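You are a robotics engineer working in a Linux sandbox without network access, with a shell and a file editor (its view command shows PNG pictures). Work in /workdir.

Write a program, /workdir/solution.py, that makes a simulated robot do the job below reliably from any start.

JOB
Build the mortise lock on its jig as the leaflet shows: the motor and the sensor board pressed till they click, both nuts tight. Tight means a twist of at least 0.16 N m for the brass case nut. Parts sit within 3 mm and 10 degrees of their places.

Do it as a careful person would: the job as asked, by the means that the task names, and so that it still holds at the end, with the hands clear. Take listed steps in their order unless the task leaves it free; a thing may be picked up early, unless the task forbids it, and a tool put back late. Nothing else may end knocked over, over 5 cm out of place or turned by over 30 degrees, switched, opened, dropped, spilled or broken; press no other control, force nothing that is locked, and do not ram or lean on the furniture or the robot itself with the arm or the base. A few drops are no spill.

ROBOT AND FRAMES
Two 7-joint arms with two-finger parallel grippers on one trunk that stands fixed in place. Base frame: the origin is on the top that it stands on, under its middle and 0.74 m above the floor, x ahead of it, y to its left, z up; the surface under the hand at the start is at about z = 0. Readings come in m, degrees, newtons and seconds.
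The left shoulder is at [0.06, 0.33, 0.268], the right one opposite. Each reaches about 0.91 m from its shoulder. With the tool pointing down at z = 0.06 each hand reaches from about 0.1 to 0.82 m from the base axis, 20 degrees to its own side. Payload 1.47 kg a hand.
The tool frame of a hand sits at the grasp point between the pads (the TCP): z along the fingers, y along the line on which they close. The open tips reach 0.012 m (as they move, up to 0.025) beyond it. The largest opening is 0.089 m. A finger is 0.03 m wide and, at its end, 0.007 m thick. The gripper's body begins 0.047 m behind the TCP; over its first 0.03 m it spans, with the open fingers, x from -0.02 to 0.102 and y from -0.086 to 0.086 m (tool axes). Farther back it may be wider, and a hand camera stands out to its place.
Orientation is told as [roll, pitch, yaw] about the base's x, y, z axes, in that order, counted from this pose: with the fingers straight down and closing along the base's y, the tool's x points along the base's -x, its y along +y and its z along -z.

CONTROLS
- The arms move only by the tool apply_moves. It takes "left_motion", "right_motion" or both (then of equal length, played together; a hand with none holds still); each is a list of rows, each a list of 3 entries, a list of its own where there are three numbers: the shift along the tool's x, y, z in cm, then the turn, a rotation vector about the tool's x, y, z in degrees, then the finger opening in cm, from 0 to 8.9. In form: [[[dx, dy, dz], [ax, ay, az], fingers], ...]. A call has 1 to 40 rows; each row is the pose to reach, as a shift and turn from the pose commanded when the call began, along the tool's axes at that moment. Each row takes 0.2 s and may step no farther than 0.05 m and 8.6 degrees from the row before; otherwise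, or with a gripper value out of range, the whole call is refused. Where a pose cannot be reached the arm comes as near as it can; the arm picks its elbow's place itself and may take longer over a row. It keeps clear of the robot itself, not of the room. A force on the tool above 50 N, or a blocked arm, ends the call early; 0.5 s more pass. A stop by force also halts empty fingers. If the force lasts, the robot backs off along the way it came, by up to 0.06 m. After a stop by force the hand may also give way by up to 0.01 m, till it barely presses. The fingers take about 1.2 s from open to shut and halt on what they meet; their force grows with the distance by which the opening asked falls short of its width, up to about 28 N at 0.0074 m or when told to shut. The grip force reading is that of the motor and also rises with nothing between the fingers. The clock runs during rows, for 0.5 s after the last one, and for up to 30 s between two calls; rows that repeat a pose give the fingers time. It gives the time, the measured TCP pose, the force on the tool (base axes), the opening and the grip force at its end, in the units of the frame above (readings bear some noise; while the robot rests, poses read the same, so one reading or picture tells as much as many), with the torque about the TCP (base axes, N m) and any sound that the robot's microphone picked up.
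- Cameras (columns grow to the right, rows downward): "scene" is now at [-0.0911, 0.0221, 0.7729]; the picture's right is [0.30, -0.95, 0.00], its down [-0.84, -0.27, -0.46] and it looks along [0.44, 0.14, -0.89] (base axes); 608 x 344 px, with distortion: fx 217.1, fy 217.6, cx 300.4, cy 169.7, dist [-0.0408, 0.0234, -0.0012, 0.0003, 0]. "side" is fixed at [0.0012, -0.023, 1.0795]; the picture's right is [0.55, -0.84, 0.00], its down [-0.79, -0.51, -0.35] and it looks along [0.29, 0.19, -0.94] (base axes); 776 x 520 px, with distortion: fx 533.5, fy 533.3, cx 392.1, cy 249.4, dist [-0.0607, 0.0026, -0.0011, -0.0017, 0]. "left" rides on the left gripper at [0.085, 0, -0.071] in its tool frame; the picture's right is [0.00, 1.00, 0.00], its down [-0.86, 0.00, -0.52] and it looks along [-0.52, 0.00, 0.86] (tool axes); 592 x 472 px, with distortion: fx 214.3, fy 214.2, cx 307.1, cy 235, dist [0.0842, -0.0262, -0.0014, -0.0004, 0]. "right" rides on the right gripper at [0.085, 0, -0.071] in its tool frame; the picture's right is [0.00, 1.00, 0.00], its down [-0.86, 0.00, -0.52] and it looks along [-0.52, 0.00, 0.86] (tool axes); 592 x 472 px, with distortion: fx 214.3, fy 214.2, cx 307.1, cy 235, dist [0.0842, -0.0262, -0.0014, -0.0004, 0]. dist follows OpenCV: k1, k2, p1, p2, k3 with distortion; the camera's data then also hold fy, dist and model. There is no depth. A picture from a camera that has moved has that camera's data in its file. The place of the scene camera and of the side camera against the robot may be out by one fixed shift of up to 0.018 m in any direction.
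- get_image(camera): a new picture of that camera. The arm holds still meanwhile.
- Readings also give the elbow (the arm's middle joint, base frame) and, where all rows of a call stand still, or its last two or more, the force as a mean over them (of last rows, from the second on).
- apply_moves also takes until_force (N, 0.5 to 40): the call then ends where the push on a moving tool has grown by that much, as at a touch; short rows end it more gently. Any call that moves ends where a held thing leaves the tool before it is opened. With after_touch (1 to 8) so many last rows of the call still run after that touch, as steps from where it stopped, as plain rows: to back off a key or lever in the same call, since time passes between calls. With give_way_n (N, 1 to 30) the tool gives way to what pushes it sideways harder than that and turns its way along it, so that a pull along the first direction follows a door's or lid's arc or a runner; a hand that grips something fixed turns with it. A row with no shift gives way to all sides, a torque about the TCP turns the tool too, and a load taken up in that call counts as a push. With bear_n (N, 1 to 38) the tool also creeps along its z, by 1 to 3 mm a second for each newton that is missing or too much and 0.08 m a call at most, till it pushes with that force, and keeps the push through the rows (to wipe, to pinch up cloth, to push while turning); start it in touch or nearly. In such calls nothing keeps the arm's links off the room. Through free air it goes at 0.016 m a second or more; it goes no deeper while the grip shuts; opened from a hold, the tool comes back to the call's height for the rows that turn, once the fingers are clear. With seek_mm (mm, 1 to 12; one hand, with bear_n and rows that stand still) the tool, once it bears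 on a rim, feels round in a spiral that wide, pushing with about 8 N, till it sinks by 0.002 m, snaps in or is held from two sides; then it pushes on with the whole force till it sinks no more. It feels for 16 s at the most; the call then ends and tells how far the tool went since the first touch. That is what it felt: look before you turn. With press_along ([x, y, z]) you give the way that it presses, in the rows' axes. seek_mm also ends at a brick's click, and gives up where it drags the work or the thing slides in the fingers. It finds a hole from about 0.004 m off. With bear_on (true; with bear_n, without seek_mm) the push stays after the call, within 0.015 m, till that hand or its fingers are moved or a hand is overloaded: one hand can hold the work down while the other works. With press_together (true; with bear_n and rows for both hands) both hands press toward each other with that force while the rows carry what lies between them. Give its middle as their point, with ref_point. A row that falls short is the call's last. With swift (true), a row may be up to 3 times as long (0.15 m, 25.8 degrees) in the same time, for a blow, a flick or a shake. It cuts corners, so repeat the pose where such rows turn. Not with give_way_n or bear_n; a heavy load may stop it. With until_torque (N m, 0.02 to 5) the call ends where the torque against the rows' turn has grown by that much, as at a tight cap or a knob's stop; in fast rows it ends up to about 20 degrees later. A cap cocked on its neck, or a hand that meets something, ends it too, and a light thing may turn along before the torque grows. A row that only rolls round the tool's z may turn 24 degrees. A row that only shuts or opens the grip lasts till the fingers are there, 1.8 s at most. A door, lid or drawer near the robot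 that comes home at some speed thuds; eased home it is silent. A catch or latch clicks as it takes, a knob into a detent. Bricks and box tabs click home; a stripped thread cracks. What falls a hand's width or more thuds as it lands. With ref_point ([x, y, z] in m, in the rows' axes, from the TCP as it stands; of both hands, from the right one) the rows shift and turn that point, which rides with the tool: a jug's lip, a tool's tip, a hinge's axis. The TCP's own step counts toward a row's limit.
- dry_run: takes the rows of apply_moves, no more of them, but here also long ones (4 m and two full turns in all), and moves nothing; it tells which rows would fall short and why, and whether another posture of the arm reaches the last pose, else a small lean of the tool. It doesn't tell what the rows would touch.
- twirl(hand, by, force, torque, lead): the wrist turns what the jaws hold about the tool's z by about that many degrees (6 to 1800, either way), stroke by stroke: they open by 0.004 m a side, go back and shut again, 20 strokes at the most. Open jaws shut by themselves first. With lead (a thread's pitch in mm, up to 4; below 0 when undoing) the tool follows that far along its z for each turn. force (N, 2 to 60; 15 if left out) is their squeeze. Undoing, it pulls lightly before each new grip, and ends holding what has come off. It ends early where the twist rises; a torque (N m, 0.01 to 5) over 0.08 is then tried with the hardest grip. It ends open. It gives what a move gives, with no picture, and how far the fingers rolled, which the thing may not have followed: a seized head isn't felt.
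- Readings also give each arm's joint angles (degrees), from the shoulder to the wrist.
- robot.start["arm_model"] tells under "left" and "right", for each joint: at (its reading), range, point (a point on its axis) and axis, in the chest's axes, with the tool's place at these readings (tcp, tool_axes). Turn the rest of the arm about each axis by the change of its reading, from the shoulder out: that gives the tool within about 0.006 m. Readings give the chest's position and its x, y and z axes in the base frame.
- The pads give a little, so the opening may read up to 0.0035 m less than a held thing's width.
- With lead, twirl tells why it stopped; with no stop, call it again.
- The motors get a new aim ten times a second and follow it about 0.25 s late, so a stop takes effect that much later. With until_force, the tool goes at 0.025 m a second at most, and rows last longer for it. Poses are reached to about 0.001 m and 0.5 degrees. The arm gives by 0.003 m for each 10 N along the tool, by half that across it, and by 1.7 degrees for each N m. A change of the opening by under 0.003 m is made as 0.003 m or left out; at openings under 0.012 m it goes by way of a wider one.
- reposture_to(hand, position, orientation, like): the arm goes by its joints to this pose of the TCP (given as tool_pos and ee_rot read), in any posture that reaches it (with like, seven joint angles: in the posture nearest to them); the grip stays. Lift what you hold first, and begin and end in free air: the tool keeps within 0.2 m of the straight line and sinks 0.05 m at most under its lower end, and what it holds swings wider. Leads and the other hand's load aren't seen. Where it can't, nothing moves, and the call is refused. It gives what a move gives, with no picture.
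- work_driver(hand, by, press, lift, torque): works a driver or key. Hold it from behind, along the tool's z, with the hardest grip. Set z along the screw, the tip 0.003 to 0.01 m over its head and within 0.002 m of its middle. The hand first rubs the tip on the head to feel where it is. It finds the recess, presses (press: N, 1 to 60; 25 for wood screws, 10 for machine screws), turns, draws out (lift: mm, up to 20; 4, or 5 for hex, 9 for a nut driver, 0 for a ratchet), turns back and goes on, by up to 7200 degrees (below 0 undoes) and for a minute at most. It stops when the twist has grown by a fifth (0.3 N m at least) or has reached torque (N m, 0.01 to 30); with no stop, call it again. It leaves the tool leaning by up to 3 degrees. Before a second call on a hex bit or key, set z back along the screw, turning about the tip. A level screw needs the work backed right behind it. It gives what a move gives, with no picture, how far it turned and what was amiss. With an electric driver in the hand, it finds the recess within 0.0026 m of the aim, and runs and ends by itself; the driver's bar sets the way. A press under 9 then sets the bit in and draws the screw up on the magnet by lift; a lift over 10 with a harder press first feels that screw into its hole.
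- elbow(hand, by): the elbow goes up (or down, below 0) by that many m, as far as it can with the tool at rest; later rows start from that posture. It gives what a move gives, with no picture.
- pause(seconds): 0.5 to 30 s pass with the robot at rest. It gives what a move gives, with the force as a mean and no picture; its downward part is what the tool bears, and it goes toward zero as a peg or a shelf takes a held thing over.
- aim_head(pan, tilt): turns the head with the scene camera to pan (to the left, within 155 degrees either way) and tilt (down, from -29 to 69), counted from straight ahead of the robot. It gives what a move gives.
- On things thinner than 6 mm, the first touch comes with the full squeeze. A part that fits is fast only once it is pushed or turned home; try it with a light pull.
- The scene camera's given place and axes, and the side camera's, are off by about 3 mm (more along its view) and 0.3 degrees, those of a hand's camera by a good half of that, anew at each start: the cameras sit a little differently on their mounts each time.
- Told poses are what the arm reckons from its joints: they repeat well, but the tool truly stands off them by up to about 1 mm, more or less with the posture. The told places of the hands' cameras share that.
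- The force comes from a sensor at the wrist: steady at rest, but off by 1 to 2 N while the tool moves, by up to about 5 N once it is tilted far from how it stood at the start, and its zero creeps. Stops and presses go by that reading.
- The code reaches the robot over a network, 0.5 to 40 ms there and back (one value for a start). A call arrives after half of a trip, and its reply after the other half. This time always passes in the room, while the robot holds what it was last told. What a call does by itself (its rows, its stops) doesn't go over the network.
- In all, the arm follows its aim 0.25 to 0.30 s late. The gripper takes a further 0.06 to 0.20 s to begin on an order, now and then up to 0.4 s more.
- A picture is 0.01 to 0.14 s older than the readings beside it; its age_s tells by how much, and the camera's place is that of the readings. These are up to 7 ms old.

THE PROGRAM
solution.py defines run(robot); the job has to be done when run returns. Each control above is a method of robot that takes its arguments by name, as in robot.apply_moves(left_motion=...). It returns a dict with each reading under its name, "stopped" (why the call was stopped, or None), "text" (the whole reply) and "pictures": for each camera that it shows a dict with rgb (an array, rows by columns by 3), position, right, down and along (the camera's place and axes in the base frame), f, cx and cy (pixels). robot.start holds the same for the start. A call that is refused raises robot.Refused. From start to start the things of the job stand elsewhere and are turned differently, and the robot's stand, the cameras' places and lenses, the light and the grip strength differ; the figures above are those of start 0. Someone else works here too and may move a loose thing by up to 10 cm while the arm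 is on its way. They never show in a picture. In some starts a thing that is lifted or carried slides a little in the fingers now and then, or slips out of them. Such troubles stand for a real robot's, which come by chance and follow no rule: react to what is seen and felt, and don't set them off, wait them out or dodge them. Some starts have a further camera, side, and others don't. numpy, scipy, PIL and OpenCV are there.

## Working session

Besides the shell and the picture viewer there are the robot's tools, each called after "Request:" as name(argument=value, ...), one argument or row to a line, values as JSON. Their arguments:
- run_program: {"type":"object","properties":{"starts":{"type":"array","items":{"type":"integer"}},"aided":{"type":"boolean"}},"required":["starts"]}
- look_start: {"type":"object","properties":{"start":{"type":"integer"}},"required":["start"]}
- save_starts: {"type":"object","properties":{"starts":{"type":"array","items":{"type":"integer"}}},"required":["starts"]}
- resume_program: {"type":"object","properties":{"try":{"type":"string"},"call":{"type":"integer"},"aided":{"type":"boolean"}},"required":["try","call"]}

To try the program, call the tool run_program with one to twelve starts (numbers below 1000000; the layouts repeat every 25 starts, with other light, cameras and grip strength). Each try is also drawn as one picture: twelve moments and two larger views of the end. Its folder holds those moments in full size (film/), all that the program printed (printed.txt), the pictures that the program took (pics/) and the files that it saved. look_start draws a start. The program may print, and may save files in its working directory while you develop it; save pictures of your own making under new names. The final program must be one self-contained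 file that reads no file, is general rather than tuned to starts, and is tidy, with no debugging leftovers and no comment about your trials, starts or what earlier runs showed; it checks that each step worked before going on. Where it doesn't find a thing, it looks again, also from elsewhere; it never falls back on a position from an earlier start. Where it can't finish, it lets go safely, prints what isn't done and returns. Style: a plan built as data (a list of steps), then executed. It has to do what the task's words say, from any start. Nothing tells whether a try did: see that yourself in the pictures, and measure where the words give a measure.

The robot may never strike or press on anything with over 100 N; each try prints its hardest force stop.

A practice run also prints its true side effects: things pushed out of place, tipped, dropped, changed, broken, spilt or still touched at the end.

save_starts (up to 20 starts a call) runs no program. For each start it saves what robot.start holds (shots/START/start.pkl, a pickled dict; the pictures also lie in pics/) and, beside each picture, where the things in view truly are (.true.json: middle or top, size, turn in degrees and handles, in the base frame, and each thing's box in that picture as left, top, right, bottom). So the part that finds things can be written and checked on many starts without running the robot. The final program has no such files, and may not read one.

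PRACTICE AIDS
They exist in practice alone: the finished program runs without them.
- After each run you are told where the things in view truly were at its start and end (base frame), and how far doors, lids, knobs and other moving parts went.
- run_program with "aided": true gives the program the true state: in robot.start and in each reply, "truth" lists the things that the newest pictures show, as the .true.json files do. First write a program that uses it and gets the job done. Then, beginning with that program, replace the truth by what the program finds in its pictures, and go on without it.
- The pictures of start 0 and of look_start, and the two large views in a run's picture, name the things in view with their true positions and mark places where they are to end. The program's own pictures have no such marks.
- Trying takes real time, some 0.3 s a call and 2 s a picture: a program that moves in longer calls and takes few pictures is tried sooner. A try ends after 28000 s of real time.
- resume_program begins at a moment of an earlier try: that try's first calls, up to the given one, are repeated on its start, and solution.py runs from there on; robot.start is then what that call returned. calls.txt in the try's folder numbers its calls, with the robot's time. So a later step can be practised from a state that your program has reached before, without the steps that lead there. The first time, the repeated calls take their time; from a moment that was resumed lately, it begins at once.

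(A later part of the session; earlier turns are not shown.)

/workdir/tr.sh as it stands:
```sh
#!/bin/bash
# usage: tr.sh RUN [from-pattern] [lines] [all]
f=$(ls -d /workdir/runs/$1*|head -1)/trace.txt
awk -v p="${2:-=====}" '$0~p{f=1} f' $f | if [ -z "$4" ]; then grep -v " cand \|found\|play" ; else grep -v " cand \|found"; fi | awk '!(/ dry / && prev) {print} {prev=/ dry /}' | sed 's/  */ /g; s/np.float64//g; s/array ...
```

Request:
resume_program(
  try="013_start1",
  call=371,
  aided=true,
)

```text
start 1: the program ran to its end; ended at 769 s after 373 calls; force stops 0; side effects: none; picture: runs/014_start1/film.png
truly, at the start (base frame, m): brass latch bolt middle [0.419, 0.195, 0.009], turned -1.0 degrees; red bolt spring middle [0.281, 0.47, 0.006], turned -143.0 degrees; bronze follower middle [0.186, 0.162, 0.01], turned -75.0 degrees; steel dead bolt middle [0.516, 0.524, 0.009], turned -18.0 degrees; brass tumbler plate middle [0.373, 0.371, 0.018], turned -101.0 degrees; blue tumbler plate middle [0.382, 0.422, 0.018], turned -101.0 degrees; copper tumbler plate middle [0.392, 0.473, 0.018], turned -101.0 degrees; large white gear middle [0.266, -0.197, 0.008], turned 164.0 degrees; small black gear middle [0.397, -0.172, 0.008], turned 51.0 degrees; yellow spacer sleeve middle [0.187, 0.495, 0.01], turned 151.0 degrees; yellow spacer sleeve middle [0.408, 0.256, 0.01], turned -7.0 degrees; mortise case cover middle [0.505, -0.193, 0.014], turned 89.0 degrees; square handle bar middle [0.433, 0.592, 0.04], turned -101.0 degrees; brass case nut middle [0.199, 0.068, 0.009], turned -56.0 degrees; brass case nut middle [0.389, -0.081, 0.009], turned -87.0 degrees; worm drive motor middle [0.458, 0.065, 0.008], turned -12.0 degrees
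truly, at the end (base frame, m): brass latch bolt middle [0.322, 0.24, 0.024], turned -90.0 degrees; red bolt spring middle [0.276, 0.24, 0.021], turned 91.0 degrees; bronze follower middle [0.304, 0.219, 0.025], turned -90.0 degrees; steel dead bolt middle [0.308, 0.166, 0.024], turned -91.0 degrees; brass tumbler plate middle [0.299, 0.168, 0.021], turned -90.0 degrees; blue tumbler plate middle [0.299, 0.168, 0.025], turned -90.0 degrees; copper tumbler plate middle [0.299, 0.168, 0.029], turned -90.0 degrees; large white gear middle [0.293, 0.124, 0.023], turned 118.0 degrees; small black gear middle [0.318, 0.108, 0.023], turned -159.0 degrees; yellow spacer sleeve middle [0.266, 0.14, 0.025], turned 28.0 degrees; yellow spacer sleeve middle [0.34, 0.206, 0.025], turned 9.0 degrees; mortise case cover middle [0.304, 0.169, 0.033], turned -90.0 degrees; square handle bar middle [0.433, 0.592, 0.04], turned -101.0 degrees; brass case nut middle [0.123, 0.078, 0.012], turned -99.0 degrees; brass case nut middle [0.389, -0.081, 0.009], turned -87.0 degrees; worm drive motor middle [0.297, 0.091, 0.023], turned -91.0 degrees
Traceback (most recent call last):
  File "solution.py", line 1559, in run
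    for step in PLAN[st['index']:STOP]: job.build(step)
                                        ~~~~~~~~~^^^^^^
  File "solution.py", line 1458, in build
    raise Setback(f'the {part.name} is not fitted')
<run_path>.Setback: the nut is not fitted
```

```bash
cd /workdir && ls && wc -l src/*.py && ./tr.sh 014 "===== 7" 120
```

```text
base.py
build.py
cal0.py
camlib.py
colstat.py
crops.py
det0.py
det1.py
det2.py
dev.py
exp
fit2.py
fit3.py
fitjig.py
fitjig2.py
fitparts.py
lay.py
lay2.py
leaf.py
mont.py
pics
reach1.py
reach2.py
runs
rv.py
shots
solution.py
src
start0
surv.py
tmp
tr.sh
view.py
  173 src/a_geom.py
  141 src/b_edges.py
  105 src/c_models.py
  257 src/d_find.py
  211 src/e_arm.py
  109 src/f_plan.py
  180 src/g_bench.py
  290 src/h_job.py
 1466 total
[371 0s] ===== 7 sensor board 0 cpu 0
[372 0s] way left cost 3.48 open 35.2 [300.23 3.42 32.68 124.25 0. ] [ 336.75 123.75 47.46 -179.7 0.18]
[381 393s] see sensor board m 0.41 c 0.94 [ 304.73 -2.18 -0.65 0.11 -143.67] d [-0.01 -0.13 -0.65 0.04 -0.1 -0.02] 
[384 398s] gripped 25.6 of 25.2 [ 0.2 -0.3 0.5] 28.0
[385 398s] held m 0.37 n 221 [ 0.04 0.32 -0.02 0.01 0.01 0.08] 
[395 405s] jig m 0.62 [303.56 169.49 14.92 -0.16 0.19 -89.7 ]
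[395 405s] held m 0.61 n 227 [ 0.06 0.08 -0.12 0.02 1.11 -0.02] 
[396 412s] lowered True [ 0.58 -0.15 1.57 0.44 -0.2 -0.06] [-0.5 -0.4 1.2]
[397 413s] lowered False [ 0.78 -0.03 1.39 0.64 -0.2 -0.06] [-3. 1.3 8.2]
[403 421s] note press touch 2.6930809088782794 [-0.4 -0.3 0.9]
[408 428s] extra apply_moves {'heard': 'snap'}
[408 428s] note pressed 1.093080908878278 [-13.4 8. 35.1] snap
[410 431s] note press touch after 1.593080908878278 [-0.4 -0.1 0.9]
[418 436s] jig m 0.62 [303.71 169.46 14.96 -0.17 0.23 -89.72]
[418 436s] check sensor board m 0.41 [-0.1 1.18 0.32 10.8 -0.42 -0.24] 
[418 436s] ===== 8 motor 0 cpu 1
[419 436s] way left cost 2.83 open 30.0 [456.12 52.77 31.49 78.6 0. ] [284.43 90.34 46.49 0.28 0.25]
[428 443s] see motor m 0.58 c 0.91 [457.34 64.3 -1.61 0.17 -10.39] d [-0. 0.62 -1.61 -0.16 0.06 -0.09] err [-0.65 -0.68 -1.71 1.61 0. ]
[431 448s] gripped 20.0 of 20 [-0.2 0. 0.9] 27.7
[432 448s] held m 0.63 n 277 [-0.7 0.53 -0.03 -0.01 0.07 -1.33] err [-1.24 0.15 -1.66 1.23 0. ]
[442 456s] jig m 0.61 [303.11 169.57 15.02 -0.26 0.05 -89.75]
[442 456s] held m 0.70 n 245 [ 0.25 0.02 0.23 -0.01 0.3 -0.03] err [ 0.25 1.02 -1.66 1.35 0. ]
[443 462s] lowered True [-0.16 0.36 1.81 -0.08 -0.04 0.11] [0.9 0.2 0.3]
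[444 463s] lowered False [-0.66 0.72 -0.66 0.02 0.05 0.31] [2.8 1. 1.6]
[450 472s] note press touch 1.412185775319216 [ 0. -0.4 1. ]
[454 477s] extra apply_moves {'heard': 'snap'}
[454 477s] note pressed 0.1121857753192117 [-7.3 10.4 30.5] snap
[456 480s] note press touch after 0.31218577531920744 [-0.4 -0.1 1.3]
[464 485s] jig m 0.61 [303.22 169.52 15.17 -0.3 0.07 -89.78]
[464 485s] check motor m 0.64 [-0.21 0.1 -1.67 -0.34 1.12 0.11] err [-1.11 -0.44 -1.37 1.33 0. ]
[464 485s] ===== 9 black gear 0 cpu 2
[468 495s] way right cost 6.50 open 23.8 [ 393.83 -173.33 35.96 -150. 0. ] [320.61 107.68 51.21 0.22 0.28]
[476 500s] see black gear m 0.36 c 0.97 [ 396.4 -172.14 0.78 0.03 -0. ] d [ 0.19 0.11 0.78 0.03 -0.01 0. ] err [ -0.6 -0.14 0.78 -51. 0. ]
[479 505s] gripped 12.8 of 13.8 [0.5 0.4 1. ] 27.6
[480 505s] held m 0.23 n 152 [-0.18 0.1 0.01 0. -0.01 0. ] err [ -0.76 -0.31 0.77 -52. 0. ]
[490 514s] jig m 0.53 [302.89 169.65 15.31 -0.33 0.17 -90.16]
[490 514s] held m 0.35 n 157 [ 0.22 -0.04 0.23 -0. -0.2 -0. ] err [ -0.08 0.2 0.04 -51.8 0. ]
[491 520s] lowered False [ -0.63 0.82 0.41 0.11 0.67 -120.14] [-0.2 -0.8 5.1]
[501 528s] jig m 0.50 [302.99 169.55 15.51 -0.28 0.3 -90.11]
[501 528s] check black gear m 0.34 [ 0.02 -0.46 0.99 2.39 -0.44 -120.03] err [ -1.62 -0.23 1.39 -51.14 0. ]
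[501 528s] ===== 10 white gear 0 cpu 5
[502 528s] way right cost 2.20 open 23.8 [ 262.78 -198.39 35.96 -150. 0. ] [289.24 124.34 51.55 164.89 0.37]
[511 539s] see white gear m 0.64 c 0.99 [ 265.27 -197.52 0.49 0.07 -0. ] d [ 0.11 0.09 0.49 -0.05 0.05 -0. ] err [ -0.72 -0.52 0.49 -164. 0. ]
[514 544s] gripped 14.0 of 13.8 [0.7 0.1 0.8] 27.9
[515 544s] held m 0.40 n 221 [ 0.11 0.46 0. -0. -0. 0. ] err [ -1.1 -0.29 0.49 -163. 0. ]
[525 553s] jig m 0.58 [303.12 169.39 14.94 -0.2 0. -89.98]
[525 553s] held m 0.47 n 224 [0.37 0.11 0.08 0.01 0.45 0. ] err [ -1.46 0.26 0.02 -163.2 0. ]
[526 559s] lowered True [-0.16 0.05 0.14 -0.07 0.01 44.79] [0.3 0.4 1.4]
[536 567s] jig m 0.55 [303.02 169.08 15.11 -0.27 0.06 -90. ]
[536 567s] check white gear m 0.63 [-0.13 -0.16 -0.34 -0.21 0.28 45.02] err [ -1.07 -0.8 -0.08 -162.98 0. ]
[536 567s] ===== 11 sleeve 0 cpu 8
[540 577s] way left cost 2.62 open 22.9 [402.19 258.52 37.94 165. 0. ] [332.15 205.16 52.86 180. 0.24]
[548 583s] see sleeve m 0.81 c 0.93 [407.25 256.18 0.07 0.15 -0. ] d [-0.04 -0.01 0.07 -0.01 0.15 0. ] err [-0.72 0.18 0.07 7. 0. ]
[551 588s] gripped 12.8 of 12.9 [-0.3 -0.3 0.5] 27.9
[552 588s] held m 0.48 n 103 [-0.22 0.19 -0.02 0. -0. 0. ] err [-0.26 -0.5 0.06 7. 0. ]
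[561 594s] jig m 0.59 [304.07 169.57 14.82 0.07 0.03 -89.72]
[561 594s] held m 0.79 n 102 [0.04 0.04 0.03 0. 0.14 0. ] err [-0.68 -0.05 -0.84 6.8 0. ]
[562 601s] lowered True [ 0.2 0.14 -0.02 0.13 0.09 105.02] [-0.1 -0.6 0.8]
[572 608s] jig m 0.60 [304.11 169.34 14.78 -0.05 0.18 -89.7 ]
[572 608s] check sleeve m 0.70 [ -0.01 -0.58 0.49 -1.95 2.27 104.95] err [-1.18 -0.46 0.22 6.29 0. ]
[572 608s] ===== 12 sleeve 0 cpu 12
[573 608s] way left cost 1.97 open 22.9 [186.41 495.11 37.94 165. 0. ] [266.36 140.08 52.77 45.3 0.17]
[582 619s] see sleeve m 0.84 c 0.93 [186.28 495.46 0.11 0.02 0. ] d [ 0.03 -0.01 0.11 -0.02 -0.01 0. ] err [ -0.72 0.46 0.11 -151. 0. ]
[585 624s] gripped 12.4 of 12.9 [-0.1 -0.7 0.2] 27.5
[586 624s] held m 0.65 n 91 [-0.27 0.5 -0.02 0. 0.01 0. ] err [ -0.99 -0.35 0.13 -149. 1. ]
[595 631s] jig m 0.56 [303.88 169.52 14.85 -0.12 -0.19 -89.77]
[595 631s] held m 0.53 n 93 [ 0.67 -0.05 0.62 -0.01 0.2 -0. ] err [ 0.34 0.72 -0.39 -148.7 1. ]
[596 636s] lowered True [ -0.45 -0.06 19.9 -0.12 -0.05 -29.93] [ 0.1 -0.1 0. ]
[597 639s] lowered False [ -0.46 -0.12 -0.3 -0.21 0. -29.93] [-2. 4.4 7.1]
[607 647s] jig m 0.56 [303.31 169.83 15.26 -0.11 -0.12 -89.84]
[607 647s] check sleeve m 0.68 [ 0.48 -0.11 0.04 0.35 0.52 -29.93] err [ -0.8 -0.8 0.37 -147.77 0. ]
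[607 647s] ===== 13 cover 0 cpu 17
[608 647s] way left cost 2.44 open 35.5 [ 505.61 -189. 45.17 -0.93 0. ] [ 302.32 165.96 64.74 -179.84 0.15]
[610 649s] dry left hand would fall short: row 6 (row 6: the arm is stretched; short by 0.015 m and 0.0 degrees; another posture of the arm reaches the last pose)
[617 653s] see cover m 0.61 c 0.88 [ 504.4 -193.34 0.7 0.2 89.43] d [ 0.03 0.14 0.7 -0.16 0.13 -0.02] err [-0.28 -0.32 0.85 0.43 0. ]
[620 658s] gripped 26.0 of 25.5 [0.1 0. 0.5] 27.8
[621 658s] held m 0.64 n 1896 [ 0.24 -0.02 0.07 -0.03 0.06 -0.18] err [-0.36 -0.72 0.79 0.68 0. ]
[631 668s] jig m 0.52 [303.76 169.65 14.96 -0.25 0.38 -89.75]
[631 668s] held m 0.53 n 1899 [-0.71 0.29 0.41 -0.15 0.15 -0.01] err [ 0.04 -0.55 -0.23 -0.01 0. ]
[632 676s] lowered True [ 0.29 0.3 -0.24 0.31 -0.06 -0.06] [ 0.1 -0.6 -2.7]
[642 683s] jig m 0.64 [303.56 169.41 14.9 0.12 0.12 -89.69]
[642 683s] check cover m 0.65 [ 0.19 0.49 0.06 0.22 -0.12 -0.11] err [-0.35 0.21 0.41 0.2 0. ]
[642 683s] ===== 14 nut 0 cpu 18
[643 683s] way left cost 1.50 open 33.6 [197.98 67.56 35.93 90. 0. ] [338.37 205.44 73.73 30.31 0.15]
[652 691s] see nut m 0.70 c 0.99 [198.4 67.73 0.6 0.12 -0. ] d [-0.01 -0.11 0.6 0.12 -0. 0. ] err [-0.6 -0.29 0.6 56. 0. ]
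[655 696s] gripped 24.0 of 23.6 [-0.1 -0.5 0.3] 28.0
[656 696s] held m 0.58 n 150 [ 0.37 0.49 0.05 0.01 0. -0. ] err [-0.19 -0.65 0.55 56. 0. ]
[661 700s] note SETBACK the nut left the fingers
[663 702s] ===== 14 nut 1 cpu 19
[671 708s] way left cost 1.42 open 33.6 [120.52 75.86 35.93 90. 0. ] [338.37 205.44 73.73 30.31 0.15]
[680 716s] see nut m 0.28 c 0.86 [119.57 78.27 -0.83 0.12 0. ] d [ 0.06 0.16 -0.83 0.11 0.06 -0. ] err [-3.42 0.26 -3.83 99. 90. ]
[680 716s] ===== 14 nut 2 cpu 20
[688 723s] way left cost 1.41 open 33.6 [122.83 77.66 35.93 90. 0. ] [338.37 205.44 73.73 30.31 0.15]
[696 729s] see nut m 0.27 c 0.89 [120.16 77.78 -0.28 0.04 0. ] d [ 0.04 -0. -0.28 -0.03 -0.02 0. ] err [-2.84 -0.21 -3.28 99. 90. ]
[696 729s] ===== 14 nut 3 cpu 22
[704 736s] way left cost 1.41 open 33.6 [123.56 76.83 35.93 90. 0. ] [338.37 205.44 73.73 30.31 0.15]
[712 742s] see nut m 0.29 c 0.89 [120.18 77.84 -0.34 0.05 0. ] d [ 0.02 0.05 -0.34 0.05 0.01 0. ] err [-2.82 -0.16 -3.34 99. 90. ]
[712 742s] ===== 14 nut 4 cpu 23
[720 750s] way left cost 1.41 open 33.6 [123.33 76.9 35.93 90. 0. ] [338.37 205.44 73.73 30.31 0.15]
[728 756s] see nut m 0.27 c 0.89 [120.46 77.4 -0.28 0.08 0. ] d [ 0.02 0.05 -0.28 -0.04 -0.06 0. ] err [-2.55 -0.6 -3.28 99. 90. ]
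[728 756s] ===== 14 nut 5 cpu 25
[736 763s] way left cost 1.41 open 33.6 [123.47 76.88 35.93 90. 0. ] [338.37 205.44 73.73 30.31 0.15]
[744 769s] see nut m 0.28 c 0.90 [120.34 77.77 -0.89 0.05 -0. ] d [ 0.26 0.25 -0.89 0.05 -0.02 0. ] err [-2.66 -0.24 -3.89 99. 90. ]
[744 769s] Traceback (most recent call last):
 File "solution.py", line 1559, in run
 for step in PLAN[st['index']:STOP]: job.build(step)
 ~~~~~~~~~^^^^^^
 File "solution.py", line 1458, in build
 raise Setback(f'the {part.name} is not fitted')
<run_path>.Setback: the nut is not fitted

[744 769s] end cpu 26
```

```bash
cd /workdir && cat src/a_geom.py src/b_edges.py src/c_models.py
```

```text
import functools
import itertools
from dataclasses import dataclass, field

import cv2
import numpy as np
from scipy import ndimage
from scipy.spatial import ConvexHull
from scipy.spatial.distance import cdist
from scipy.spatial.transform import Rotation


# ---------------------------------------------------------------- poses (mm, degrees)

def pose(x=0.0, y=0.0, z=0.0, yaw=0.0):
    return twist([x, y, z, 0.0, 0.0, yaw])


def twist(v):
    """The pose with shift v[:3] and rotation vector v[3:]."""
    T = np.eye(4)
    T[:3, :3] = cv2.Rodrigues(np.radians(np.array(v[3:6], float)))[0]
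    T[:3, 3] = v[:3]
    return T


def untwist(T):
    return np.r_[T[:3, 3], Rotation.from_matrix(T[:3, :3]).as_rotvec(degrees=True)]


def inv(T):
    I = np.eye(4)
    I[:3, :3] = T[:3, :3].T
    I[:3, 3] = -T[:3, :3].T @ T[:3, 3]
    return I


def apply(T, points):
    return np.asarray(points, float) @ T[:3, :3].T + T[:3, 3]


def wrap(angle, period=360.0):
    return (angle + period / 2) % period - period / 2


def yaw_of(T):
    return np.degrees(np.arctan2(T[1, 0], T[0, 0]))


def tilt_of(T):
    return np.degrees(np.arccos(np.clip(T[2, 2], -1, 1)))


def upright(T):
    return pose(*T[:3, 3], yaw_of(T))


norm = np.linalg.norm


# ---------------------------------------------------------------- shapes

def rect(x0, x1, y0, y1):
    return np.array([[x0, y0], [x1, y0], [x1, y1], [x0, y1]], float)


def rounded(x0, x1, y0, y1, r):
    corners = rect(x0 + r, x1 - r, y0 + r, y1 - r)
    arcs = np.radians(180 + 90 * np.arange(4)[:, None] + np.array([0, 22.5, 45, 67.5, 90]))
    return (corners[:, None] + r * np.stack([np.cos(arcs), np.sin(arcs)], -1)).reshape(-1, 2)


def disc(x, y, r, n=24):
    a = np.arange(n) * 2 * np.pi / n
    return np.array([x, y]) + r * (1 + np.pi ** 2 / (3 * n * n)) * np.c_[np.cos(a), np.sin(a)]


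def level(outline, z):
    return np.c_[outline, np.full(len(outline), z)]


def prism(outline, z0, z1):
    return np.r_[level(outline, z0), level(outline, z1)]


def box(x0, x1, y0, y1, z0, z1):
    return prism(rect(x0, x1, y0, y1), z0, z1)


@dataclass
class Piece:
    """A convex solid, or a flat marking or hole (points in order, anticlockwise from above)."""
    points: np.ndarray
    colour: str = ''
    edges: str = 'all'          # which edges show: all, outline, top or none
    shade: int = 0              # -1 darker than what surrounds it, +1 lighter, 0 either
    flat: bool = False


class Shape:
    """A rigid thing made of pieces, with the edges that a camera can see on it."""

    def __init__(self, pieces):
        self.pieces = pieces
        self.points = np.concatenate([p.points for p in pieces])
        self.low, self.high = self.points.min(0), self.points.max(0)
        self.solids = [p for p in pieces if not p.flat]
        self.planes, rows, first = [], [], 0
        for piece in pieces:
            for i, j, n1, n2 in self._rim(piece) if piece.flat else self._hull(piece):
                top = min(piece.points[[i, j], 2]) > piece.points[:, 2].max() - 1e-6
                if piece.edges == 'none' or (piece.edges == 'top' and not top):
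                    continue
                crease = piece.flat or (piece.edges != 'outline' and n1 @ n2 < 0.88)
                rows.append((first + i, first + j, n1, n2, crease, piece.shade, piece.points.mean(0)))
            first += len(piece.points)
        self.i, self.j, self.n1, self.n2, self.crease, self.shade, self.middle = map(np.array, zip(*rows))

    @staticmethod
    def _rim(piece):
        n = len(piece.points)
        up = np.cross(piece.points, np.roll(piece.points, -1, 0)).sum(0)
        return [(i, (i + 1) % n, up / norm(up), up / norm(up)) for i in range(n)]

    def _hull(self, piece):
        hull = ConvexHull(piece.points)
        self.planes.append(np.unique(hull.equations.round(5), axis=0))
        normals, edges = hull.equations[:, :3], []
        for f, (corners, beside) in enumerate(zip(hull.simplices, hull.neighbors)):
            for k, g in enumerate(beside):
                if g > f and normals[f] @ normals[g] < 0.9999:
                    edges.append((*np.delete(corners, k), normals[f], normals[g]))
        return edges

    def centre(self):
        volumes = [ConvexHull(p.points).volume for p in self.solids]
        return np.average([p.points.mean(0) for p in self.solids], 0, volumes)

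    def surface(self):
        """Points all over the solids' faces."""
        step, points = 1 + (self.high - self.low).max() / 100, []
        for piece in self.solids:
            for a, b, c in piece.points[ConvexHull(piece.points).simplices]:
                count = int(max(norm(b - a), norm(c - b), norm(a - c)) / step) + 1
                i, j = np.tril_indices(count + 1)
                points.append(a + (np.outer(i, b - a) + np.outer(j, c - b)) / count)
        points = np.concatenate(points)
        return points[np.unique(np.round(points / step), axis=0, return_index=True)[1]]

    def hides(self, eye, points):
        """Which points lie behind one of the solids, seen from the eye."""
        rays = points - eye
        reach = 1 - 0.15 / norm(rays, axis=1)
        hidden = np.zeros(len(points), bool)
        for planes in self.planes:
            rate = rays @ planes[:, :3].T
            rate[np.abs(rate) < 1e-9] = 1e-9
            at = -(planes[:, :3] @ eye + planes[:, 3] + 0.08) / rate
            enter = np.where(rate < 0, at, 0).max(1)
            hidden |= enter < np.minimum(np.where(rate > 0, at, 1).min(1), reach)
        return hidden

    def clearance(self, points):
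        """About how far points lie outside the solids, which are taken to reach down to the table."""
        gaps = np.full(len(points), np.inf)
        near = np.maximum(self.low - points, points - self.high)[:, :2].max(1) < 30
        near &= points[:, 2] < self.high[2] + 30
        if near.any():
            walls = [planes[planes[:, 2] > -0.1] for planes in self.planes]
            gaps[near] = np.min([(w[:, :3] @ points[near].T + w[:, 3:]).max(0) for w in walls], 0)
        return gaps


# ---------------------------------------------------------------- pictures and edge fitting

class View:
    """A picture with its lens, the camera's pose and a mask of the pixels worth using."""

    def __init__(self, picture):
        self.rgb = np.asarray(picture['rgb'])[:, :, :3].astype(np.float32)
        self.height, self.width = self.rgb.shape[:2]
        self.focal = np.array([picture['f'], picture.get('fy', picture['f'])], float)
        self.centre = np.array([picture['cx'], picture['cy']], float)
        self.dist = np.array(picture.get('dist', np.zeros(5)), float)
        u, _, vt = np.linalg.svd(np.array([picture[k] for k in ('right', 'down', 'along')], float).T)
        self.told = np.eye(4)
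        self.told[:3, :3] = u @ vt
        self.told[:3, 3] = 1000 * np.asarray(picture['position'], float)
        self.pose = self.told
        self.free = np.ones((self.height, self.width), np.uint8)
        self.colours = {}

    def project(self, points):
        """Pixels of points in the camera's frame; the lens is taken as linear far outside the picture."""
        xy = points[..., :2] / np.maximum(points[..., 2:], 5.0)
        x, y = xy[..., 0], xy[..., 1]
        k1, k2, p1, p2, k3 = self.dist
        r2 = np.minimum(x * x + y * y, 3.0)
        radial = 1 + r2 * (k1 + r2 * (k2 + r2 * k3))
        a, b = np.clip(x, -2, 2), np.clip(y, -2, 2)
        bent = np.stack([x * radial + 2 * p1 * a * b + p2 * (r2 + 2 * a * a),
                         y * radial + p1 * (r2 + 2 * b * b) + 2 * p2 * a * b], -1)
        return bent * self.focal + self.centre

    def pixels(self, points):
        return self.project(apply(inv(self.pose), points))

    def look_up(self, image, uv, border=cv2.BORDER_CONSTANT):
        uv = uv.astype(np.float32)
        how = cv2.INTER_NEAREST if image.dtype == np.uint8 else cv2.INTER_LINEAR
        return cv2.remap(image, uv[..., 0], uv[..., 1], how, borderMode=border)


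class Sites:
    """Short stretches of a shape's visible edges, each with the colour steps found across it."""
    STEP = 0.5

    def __init__(self, view, shape, to_camera, reach, free=None, spacing=5.0):
        self.view, self.shape = view, shape
        eye = inv(to_camera)[:3, 3]
        a, b = shape.points[shape.i], shape.points[shape.j]
        front1, front2 = (((eye - a) * n).sum(1) > 0 for n in (shape.n1, shape.n2))
        seen = np.flatnonzero((front1 != front2) | (shape.crease & front1))
        span = norm(view.project(apply(to_camera, a[seen])) - view.project(apply(to_camera, b[seen])), axis=1)
        count = np.clip(np.round(span / spacing), 1, 150).astype(int)
        edge = np.repeat(seen, count)
        share = np.repeat(1.0 / count, count)
        t = (np.arange(len(edge)) - np.repeat(np.cumsum(count) - count, count) + 0.5) * share
        run = b[edge] - a[edge]
        points = a[edge] + run * t[:, None]
        uv = view.project(apply(to_camera, points))
        along = view.project(apply(to_camera, points + run * share[:, None] / 2)) - uv
        length = 2 * norm(along, axis=1)
        normal = np.c_[along[:, 1], -along[:, 0]] * 2 / np.maximum(length, 1e-6)[:, None]
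        inward = view.project(apply(to_camera, points + 0.05 * (shape.middle[edge] - points))) - uv
        normal *= np.where((inward * normal).sum(1) > 0, -1, 1)[:, None]
        keep = (length > 0.3) & (length < 4 * spacing) & (apply(to_camera, points)[:, 2] > 20)
        if len(edge):
            across = uv[:, None] + normal[:, None] * np.array([-2.0, 0.0, 2.0])[:, None]
            keep &= view.look_up(view.free if free is None else free, across).all(1)
            keep[keep] = ~shape.hides(eye, points[keep])
        self.edge, self.t, self.points = edge[keep], t[keep], points[keep]
        self.uv, self.normal, self.length = uv[keep], normal[keep], length[keep]
        self.offset = self.strength = np.zeros((0, 3))
        if keep.any():
            self._measure(along[keep], reach)

    def _measure(self, along, reach):
        steps = np.arange(-reach - 1.5, reach + 1.6, self.STEP)
        line = self.uv[:, None] + self.normal[:, None] * steps[:, None]
        profile = np.mean([self.view.look_up(self.view.rgb, line + along[:, None] * k, cv2.BORDER_REPLICATE)
                           for k in (-0.72, -0.24, 0.24, 0.72)], 0)
        slope = ndimage.gaussian_filter1d(profile, 1.0, axis=1, order=1, mode='nearest') / self.STEP
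        size = norm(slope, axis=2)
        left, middle, right = size[:, :-2], size[:, 1:-1], size[:, 2:]
        shade = self.shape.shade[self.edge][:, None]
        peak = (middle > left) & (middle >= right) & (slope[:, 1:-1].sum(2) * shade <= 0)
        offset = steps[1:-1] + self.STEP * 0.5 * (right - left) / np.maximum(2 * middle - left - right, 1e-6)
        height = np.where(peak & (np.abs(offset) <= reach), middle, 0)
        best = np.argsort(-height, axis=1)[:, :3]
        height = np.take_along_axis(height, best, 1)
        self.offset = np.where(height > 0, np.take_along_axis(offset, best, 1), 0)
        self.strength = height ** 2 / (height ** 2 + 12.0 ** 2) * np.sqrt(height / (height[:, :1] + 1e-6))

    def shift(self, to_camera):
        """How far each site moves across its edge when the shape stands at this pose."""
        return ((self.view.project(apply(to_camera, self.points)) - self.uv) * self.normal).sum(1)


@dataclass
class Fit:
    x: np.ndarray
    match: float                # share of the visible edge length that lies on a colour step
    length: float               # visible edge length, pixels
    spread: np.ndarray          # standard errors of x
    pose: np.ndarray = None


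def fit_edges(shape, views, to_cameras, prior, reach=4.0, masks=None, start=None):
    """Finds the x, of about the prior's size, for which to_cameras(x) lays the edges onto the pictures."""
    prior = np.asarray(prior, float)
    x = np.zeros(len(prior)) if start is None else np.array(start, float)
    masks = masks or [None] * len(views)
    for width in ([reach] if reach > 3 else []) + [3.0, 2.0]:
        base, at = x.copy(), to_cameras(x)
        sites = [Sites(v, shape, T, width, m) for v, T, m in zip(views, at, masks)]
        length = np.concatenate([s.length for s in sites])
        if length.sum() < 10:
            return Fit(x, 0.0, 0.0, prior)
        offset = np.concatenate([s.offset for s in sites])
        strength = np.concatenate([s.strength for s in sites])
        J = np.stack([np.concatenate([s.shift(T) for s, T in zip(sites, to_cameras(x + d))]) / 0.02
                      for d in 0.02 * np.eye(len(x))], 1)
        for sigma in np.geomspace(width / 2, 0.55, 8):
            miss = offset - (J @ (x - base))[:, None]
            like = strength * np.exp(-0.5 * (miss / sigma) ** 2)
            share = like / (like.sum(1, keepdims=True) + 0.25)
            weight = length / 5.0 / sigma ** 2
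            H = (J.T * weight * share.sum(1)) @ J + np.diag(prior ** -2)
            x = x + np.linalg.solve(H, J.T @ (weight * (share * miss).sum(1)) - x / prior ** 2)
    miss = offset - (J @ (x - base))[:, None]
    match = (strength * np.exp(-0.5 * (miss / 0.7) ** 2)).max(1) @ length / length.sum()
    return Fit(x, match, length.sum(), np.sqrt(np.diag(np.linalg.inv(H))))


def fit_pose(shape, views, guess, prior, reach=4.0, masks=None):
    """Refines a pose in the base frame; the prior gives six sizes along and about the guess's axes."""
    cameras = [inv(v.pose) @ guess for v in views]
    fit = fit_edges(shape, views, lambda x: [C @ twist(x) for C in cameras],
                    np.maximum(prior, 1e-3), reach, masks)
    fit.pose = guess @ twist(fit.x)
    return fit


# ---------------------------------------------------------------- the things on the table

def block(x0, x1, y0, y1, z0, z1, colour='', **how):
    return Piece(box(x0, x1, y0, y1, z0, z1), colour, **how)


def drum(r, z0, z1, colour):
    return Piece(prism(disc(0, 0, r), z0, z1), colour)


def roller(r, y0, y1, z, colour):
    return Piece(np.array([[a, y, b] for y in (y0, y1) for a, b in disc(0, z, r, 16)]), colour, 'outline')


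def pin(x, y, r, z0, z1):
    return Piece(np.r_[prism(disc(x, y, r, 12), z0, z1 - 1.2), level(disc(x, y, r - 1, 12), z1)], edges='outline')


def patch(outline, z, colour='', shade=0):
    return Piece(level(outline, z), colour, shade=shade, flat=True)


def hole(x, y, r, z, shade=-1):
    return patch(disc(x, y, r, 16), z, shade=shade)


def rail(x0, x1, y0, y1, height=4.9):
    """A low wall with a ridge along its longer side."""
    dx, dy = (1, 0) if x1 - x0 < y1 - y0 else (0, 1)
    ridge = level(rect(x0 + dx, x1 - dx, y0 + dy, y1 - dy), height)
    return Piece(np.r_[box(x0, x1, y0, y1, 0, height - 1.2), ridge], 'black', 'outline', -1)


def tumbler(colour, tab):
    return [block(-10.8, 10.8, -23.8, 23.8, 0, 3.8, colour), block(-15.1, -10.8, tab - 4.2, tab + 4.2, 0, 3.8, colour),
            hole(0, -16, 3.7, 3.8, 0), hole(0, 12, 4.7, 3.8, 0)]


def gear(r, colour):
    return [drum(r, 0, 10.1, colour), drum(6.9, 10.1, 16, colour), hole(0, 0, 2.9, 16)]


# The jig's frame: origin on the middle of the case's floor, y toward the faceplate.
FLOOR = 15.0
FACEPLATE, FACEPLATE_TOP = 48.8, 23.0
POSTS, POST_TOP = ((-36, 35), (29, -38)), 31.0
SOCKET = (120.5, -17.3)         # where the bar stands on the tray
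RING, TUMBLER_PIN, SMALL_PIN, LARGE_PIN = (-36, -1), (4, -21), (62, 14), (46, -11)

JIG = (
    [Piece(prism(rounded(-134.6, 134.6, -68.5, 70.7, 6), -FLOOR, -3.4), 'orange'),
     block(-99.8, 99.8, -48.7, FACEPLATE, -3.4, 0, 'grey', edges='top'),
     block(-119.4, 119.4, FACEPLATE, 51.5, -3.4, FACEPLATE_TOP, edges='top'),
     patch(rect(-40.2, 40.2, -66.3, -54.1), -3.2, 'white', 1),
     Piece(np.r_[prism(disc(*RING, 15.5), 0, 3.5), level(disc(*RING, 14.5), 4.7)], edges='outline', shade=-1),
     rail(-79.5, -60.5, -44.5, -41.6, 8.5), rail(34, 58, 29.5, 32.5), rail(70, 88, -42.4, -39.5),
     pin(-54, 6.8, 2.5, 0, 14.4), pin(*TUMBLER_PIN, 3, 0, 19.2)]
    + [pin(x, y, 2.5, 0, 18.3) for x, y in (SMALL_PIN, LARGE_PIN)]
    + [pin(x, y, 2.9, 0, POST_TOP) for x, y in POSTS]
    + [rail(x - 1.46, x + 1.46, y0, y1) for x, y0, y1 in (
        (-84, 30, FACEPLATE), (-56, 30, FACEPLATE), (-78, -41.6, 4.9), (-62, -41.6, 4.9),
        (-15, 28, FACEPLATE), (23, 28, FACEPLATE), (29.1, 33.1, FACEPLATE), (62.9, 33.1, FACEPLATE),
        (67.1, -34.9, -9.1), (90.9, -34.9, -9.1))]
    + [block(x - 8, x + 8, y0, y1, -3.4, 14.4, 'white') for x in (-111.9, 111.9) for y0, y1 in ((36.9, 48.7), (53, 61.8))]
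    + [Piece(np.array([[a, 48.7, 0.3], [b, 48.7, 0.3], [b, 48.7, 15.5], [a, 48.7, 15.5]]), shade=-1, flat=True)
       for a, b in ((-82.5, -57.5), (-13.5, 21.5))])

SHAPES = {name: Shape(pieces) for name, pieces in {
    'jig': JIG,
    'spring': [roller(5.4, -12.7, 12.7, 5.5, 'red')],
    'latch bolt': [Piece(np.r_[box(-12, 12, 10.9, 31.1, 0, 2), level(rect(-12, 12, 10.9, 19), 14)], 'brass'),
                   block(-5.9, 5.9, -31.1, 10.9, 0, 9.2, 'brass'), block(-5.9, 5.9, -31.1, -23.9, 9.2, 16.6, 'brass')],
    'dead bolt': [block(-16.9, 16.9, 22, 44, 0, 13.6, 'steel'), block(-12.9, 12.9, -44, 22, 0, 3.9, 'steel'),
                  pin(0, 2.9, 2.9, 3.9, 17.5),
                  patch(np.r_[disc(0, -25, 3.4, 16)[:9], disc(0, -35.6, 3.4, 16)[np.r_[8:16, 0]]], 3.9)],
    'follower': [drum(12.2, 0, 18.8, 'bronze'), block(-39, -11.8, -3.9, 3.9, 12, 16.9, 'bronze'),
                 patch(rect(-4.25, 4.25, -4.25, 4.25), 18.8, shade=-1)],
    'brass tumbler': tumbler('brass', 18.7),
    'blue tumbler': tumbler('blue', 6.6),
    'copper tumbler': tumbler('orange', -5.6),
    'sensor board': [block(-15.2, 15.2, -7.2, 7.2, 0, 2.9, 'green', edges='top'),
                     block(-7.3, 12.9, -4.8, 4.8, 2.9, 14.3, 'black'), block(-12.3, -7.3, -2.8, 2.8, 6.5, 14, 'red')],
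    'motor': [Piece(np.r_[prism(rounded(-10, 10, -31.5, -9, 3), 0, 14.4), level(rounded(-8.6, 8.6, -30.1, -10.4, 2), 15.8)], 'steel'),
              block(-10, 10, -9, 7.3, 0, 15.8, 'white'), roller(2.9, 7.3, 31.5, 9.5, 'brass')],
    'black gear': gear(11.9, 'black'),
    'white gear': gear(17, 'white'),
    'sleeve': [drum(6.45, 0, 20, 'yellow'), hole(0, 0, 3.5, 20)],
    'cover': [block(-100, 100, -49, 48.3, 0, 18.5, 'grey'),
              Piece(np.r_[prism(rounded(-8.7, 16.8, -20.7, 18.8, 5), 18.5, 26.8),
                          level(rounded(-7.2, 15.3, -19.2, 17.3, 3.5), 28.3)], 'grey'),
              patch(rect(43, 89.2, 1.9, 24.2), 18.5, 'white', 1), hole(*RING, 7.5, 18.5, 0)]
             + [hole(x, y, 3.8, 18.5, 0) for x, y in POSTS],
    'nut': [drum(11.8, 0, 18, 'brass'), hole(0, 0, 3.3, 18)],
    'bar': [block(-4, 4, -4, 4, 0, 64, 'black')],
    'tray': [Piece(prism(rounded(-135.5, 135.5, -37.7, 37.7, 5), 0, 8), 'white', 'outline')],
    'socket': [block(-9.7, 9.7, -9.7, 9.7, 0, 24, 'white')],
    'leaflet': [Piece(np.array([[x, y, z] for x in (-210.5, 210.5)
                                for y, z in ((-98, 0), (-100.3, 4), (46, 258), (98, 0))], float), 'print')],
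    'large carton': [block(-130, 130, -78, 78, 0, 106, 'card')],
    'small carton': [block(-80, 80, -60, 60, 0, 85, 'card')],
    'column': [drum(63.6, 0, 8, ''), drum(47.7, 8, 200, '')],
    'pole': [drum(52, 0, 700, '')],
}.items()}
```

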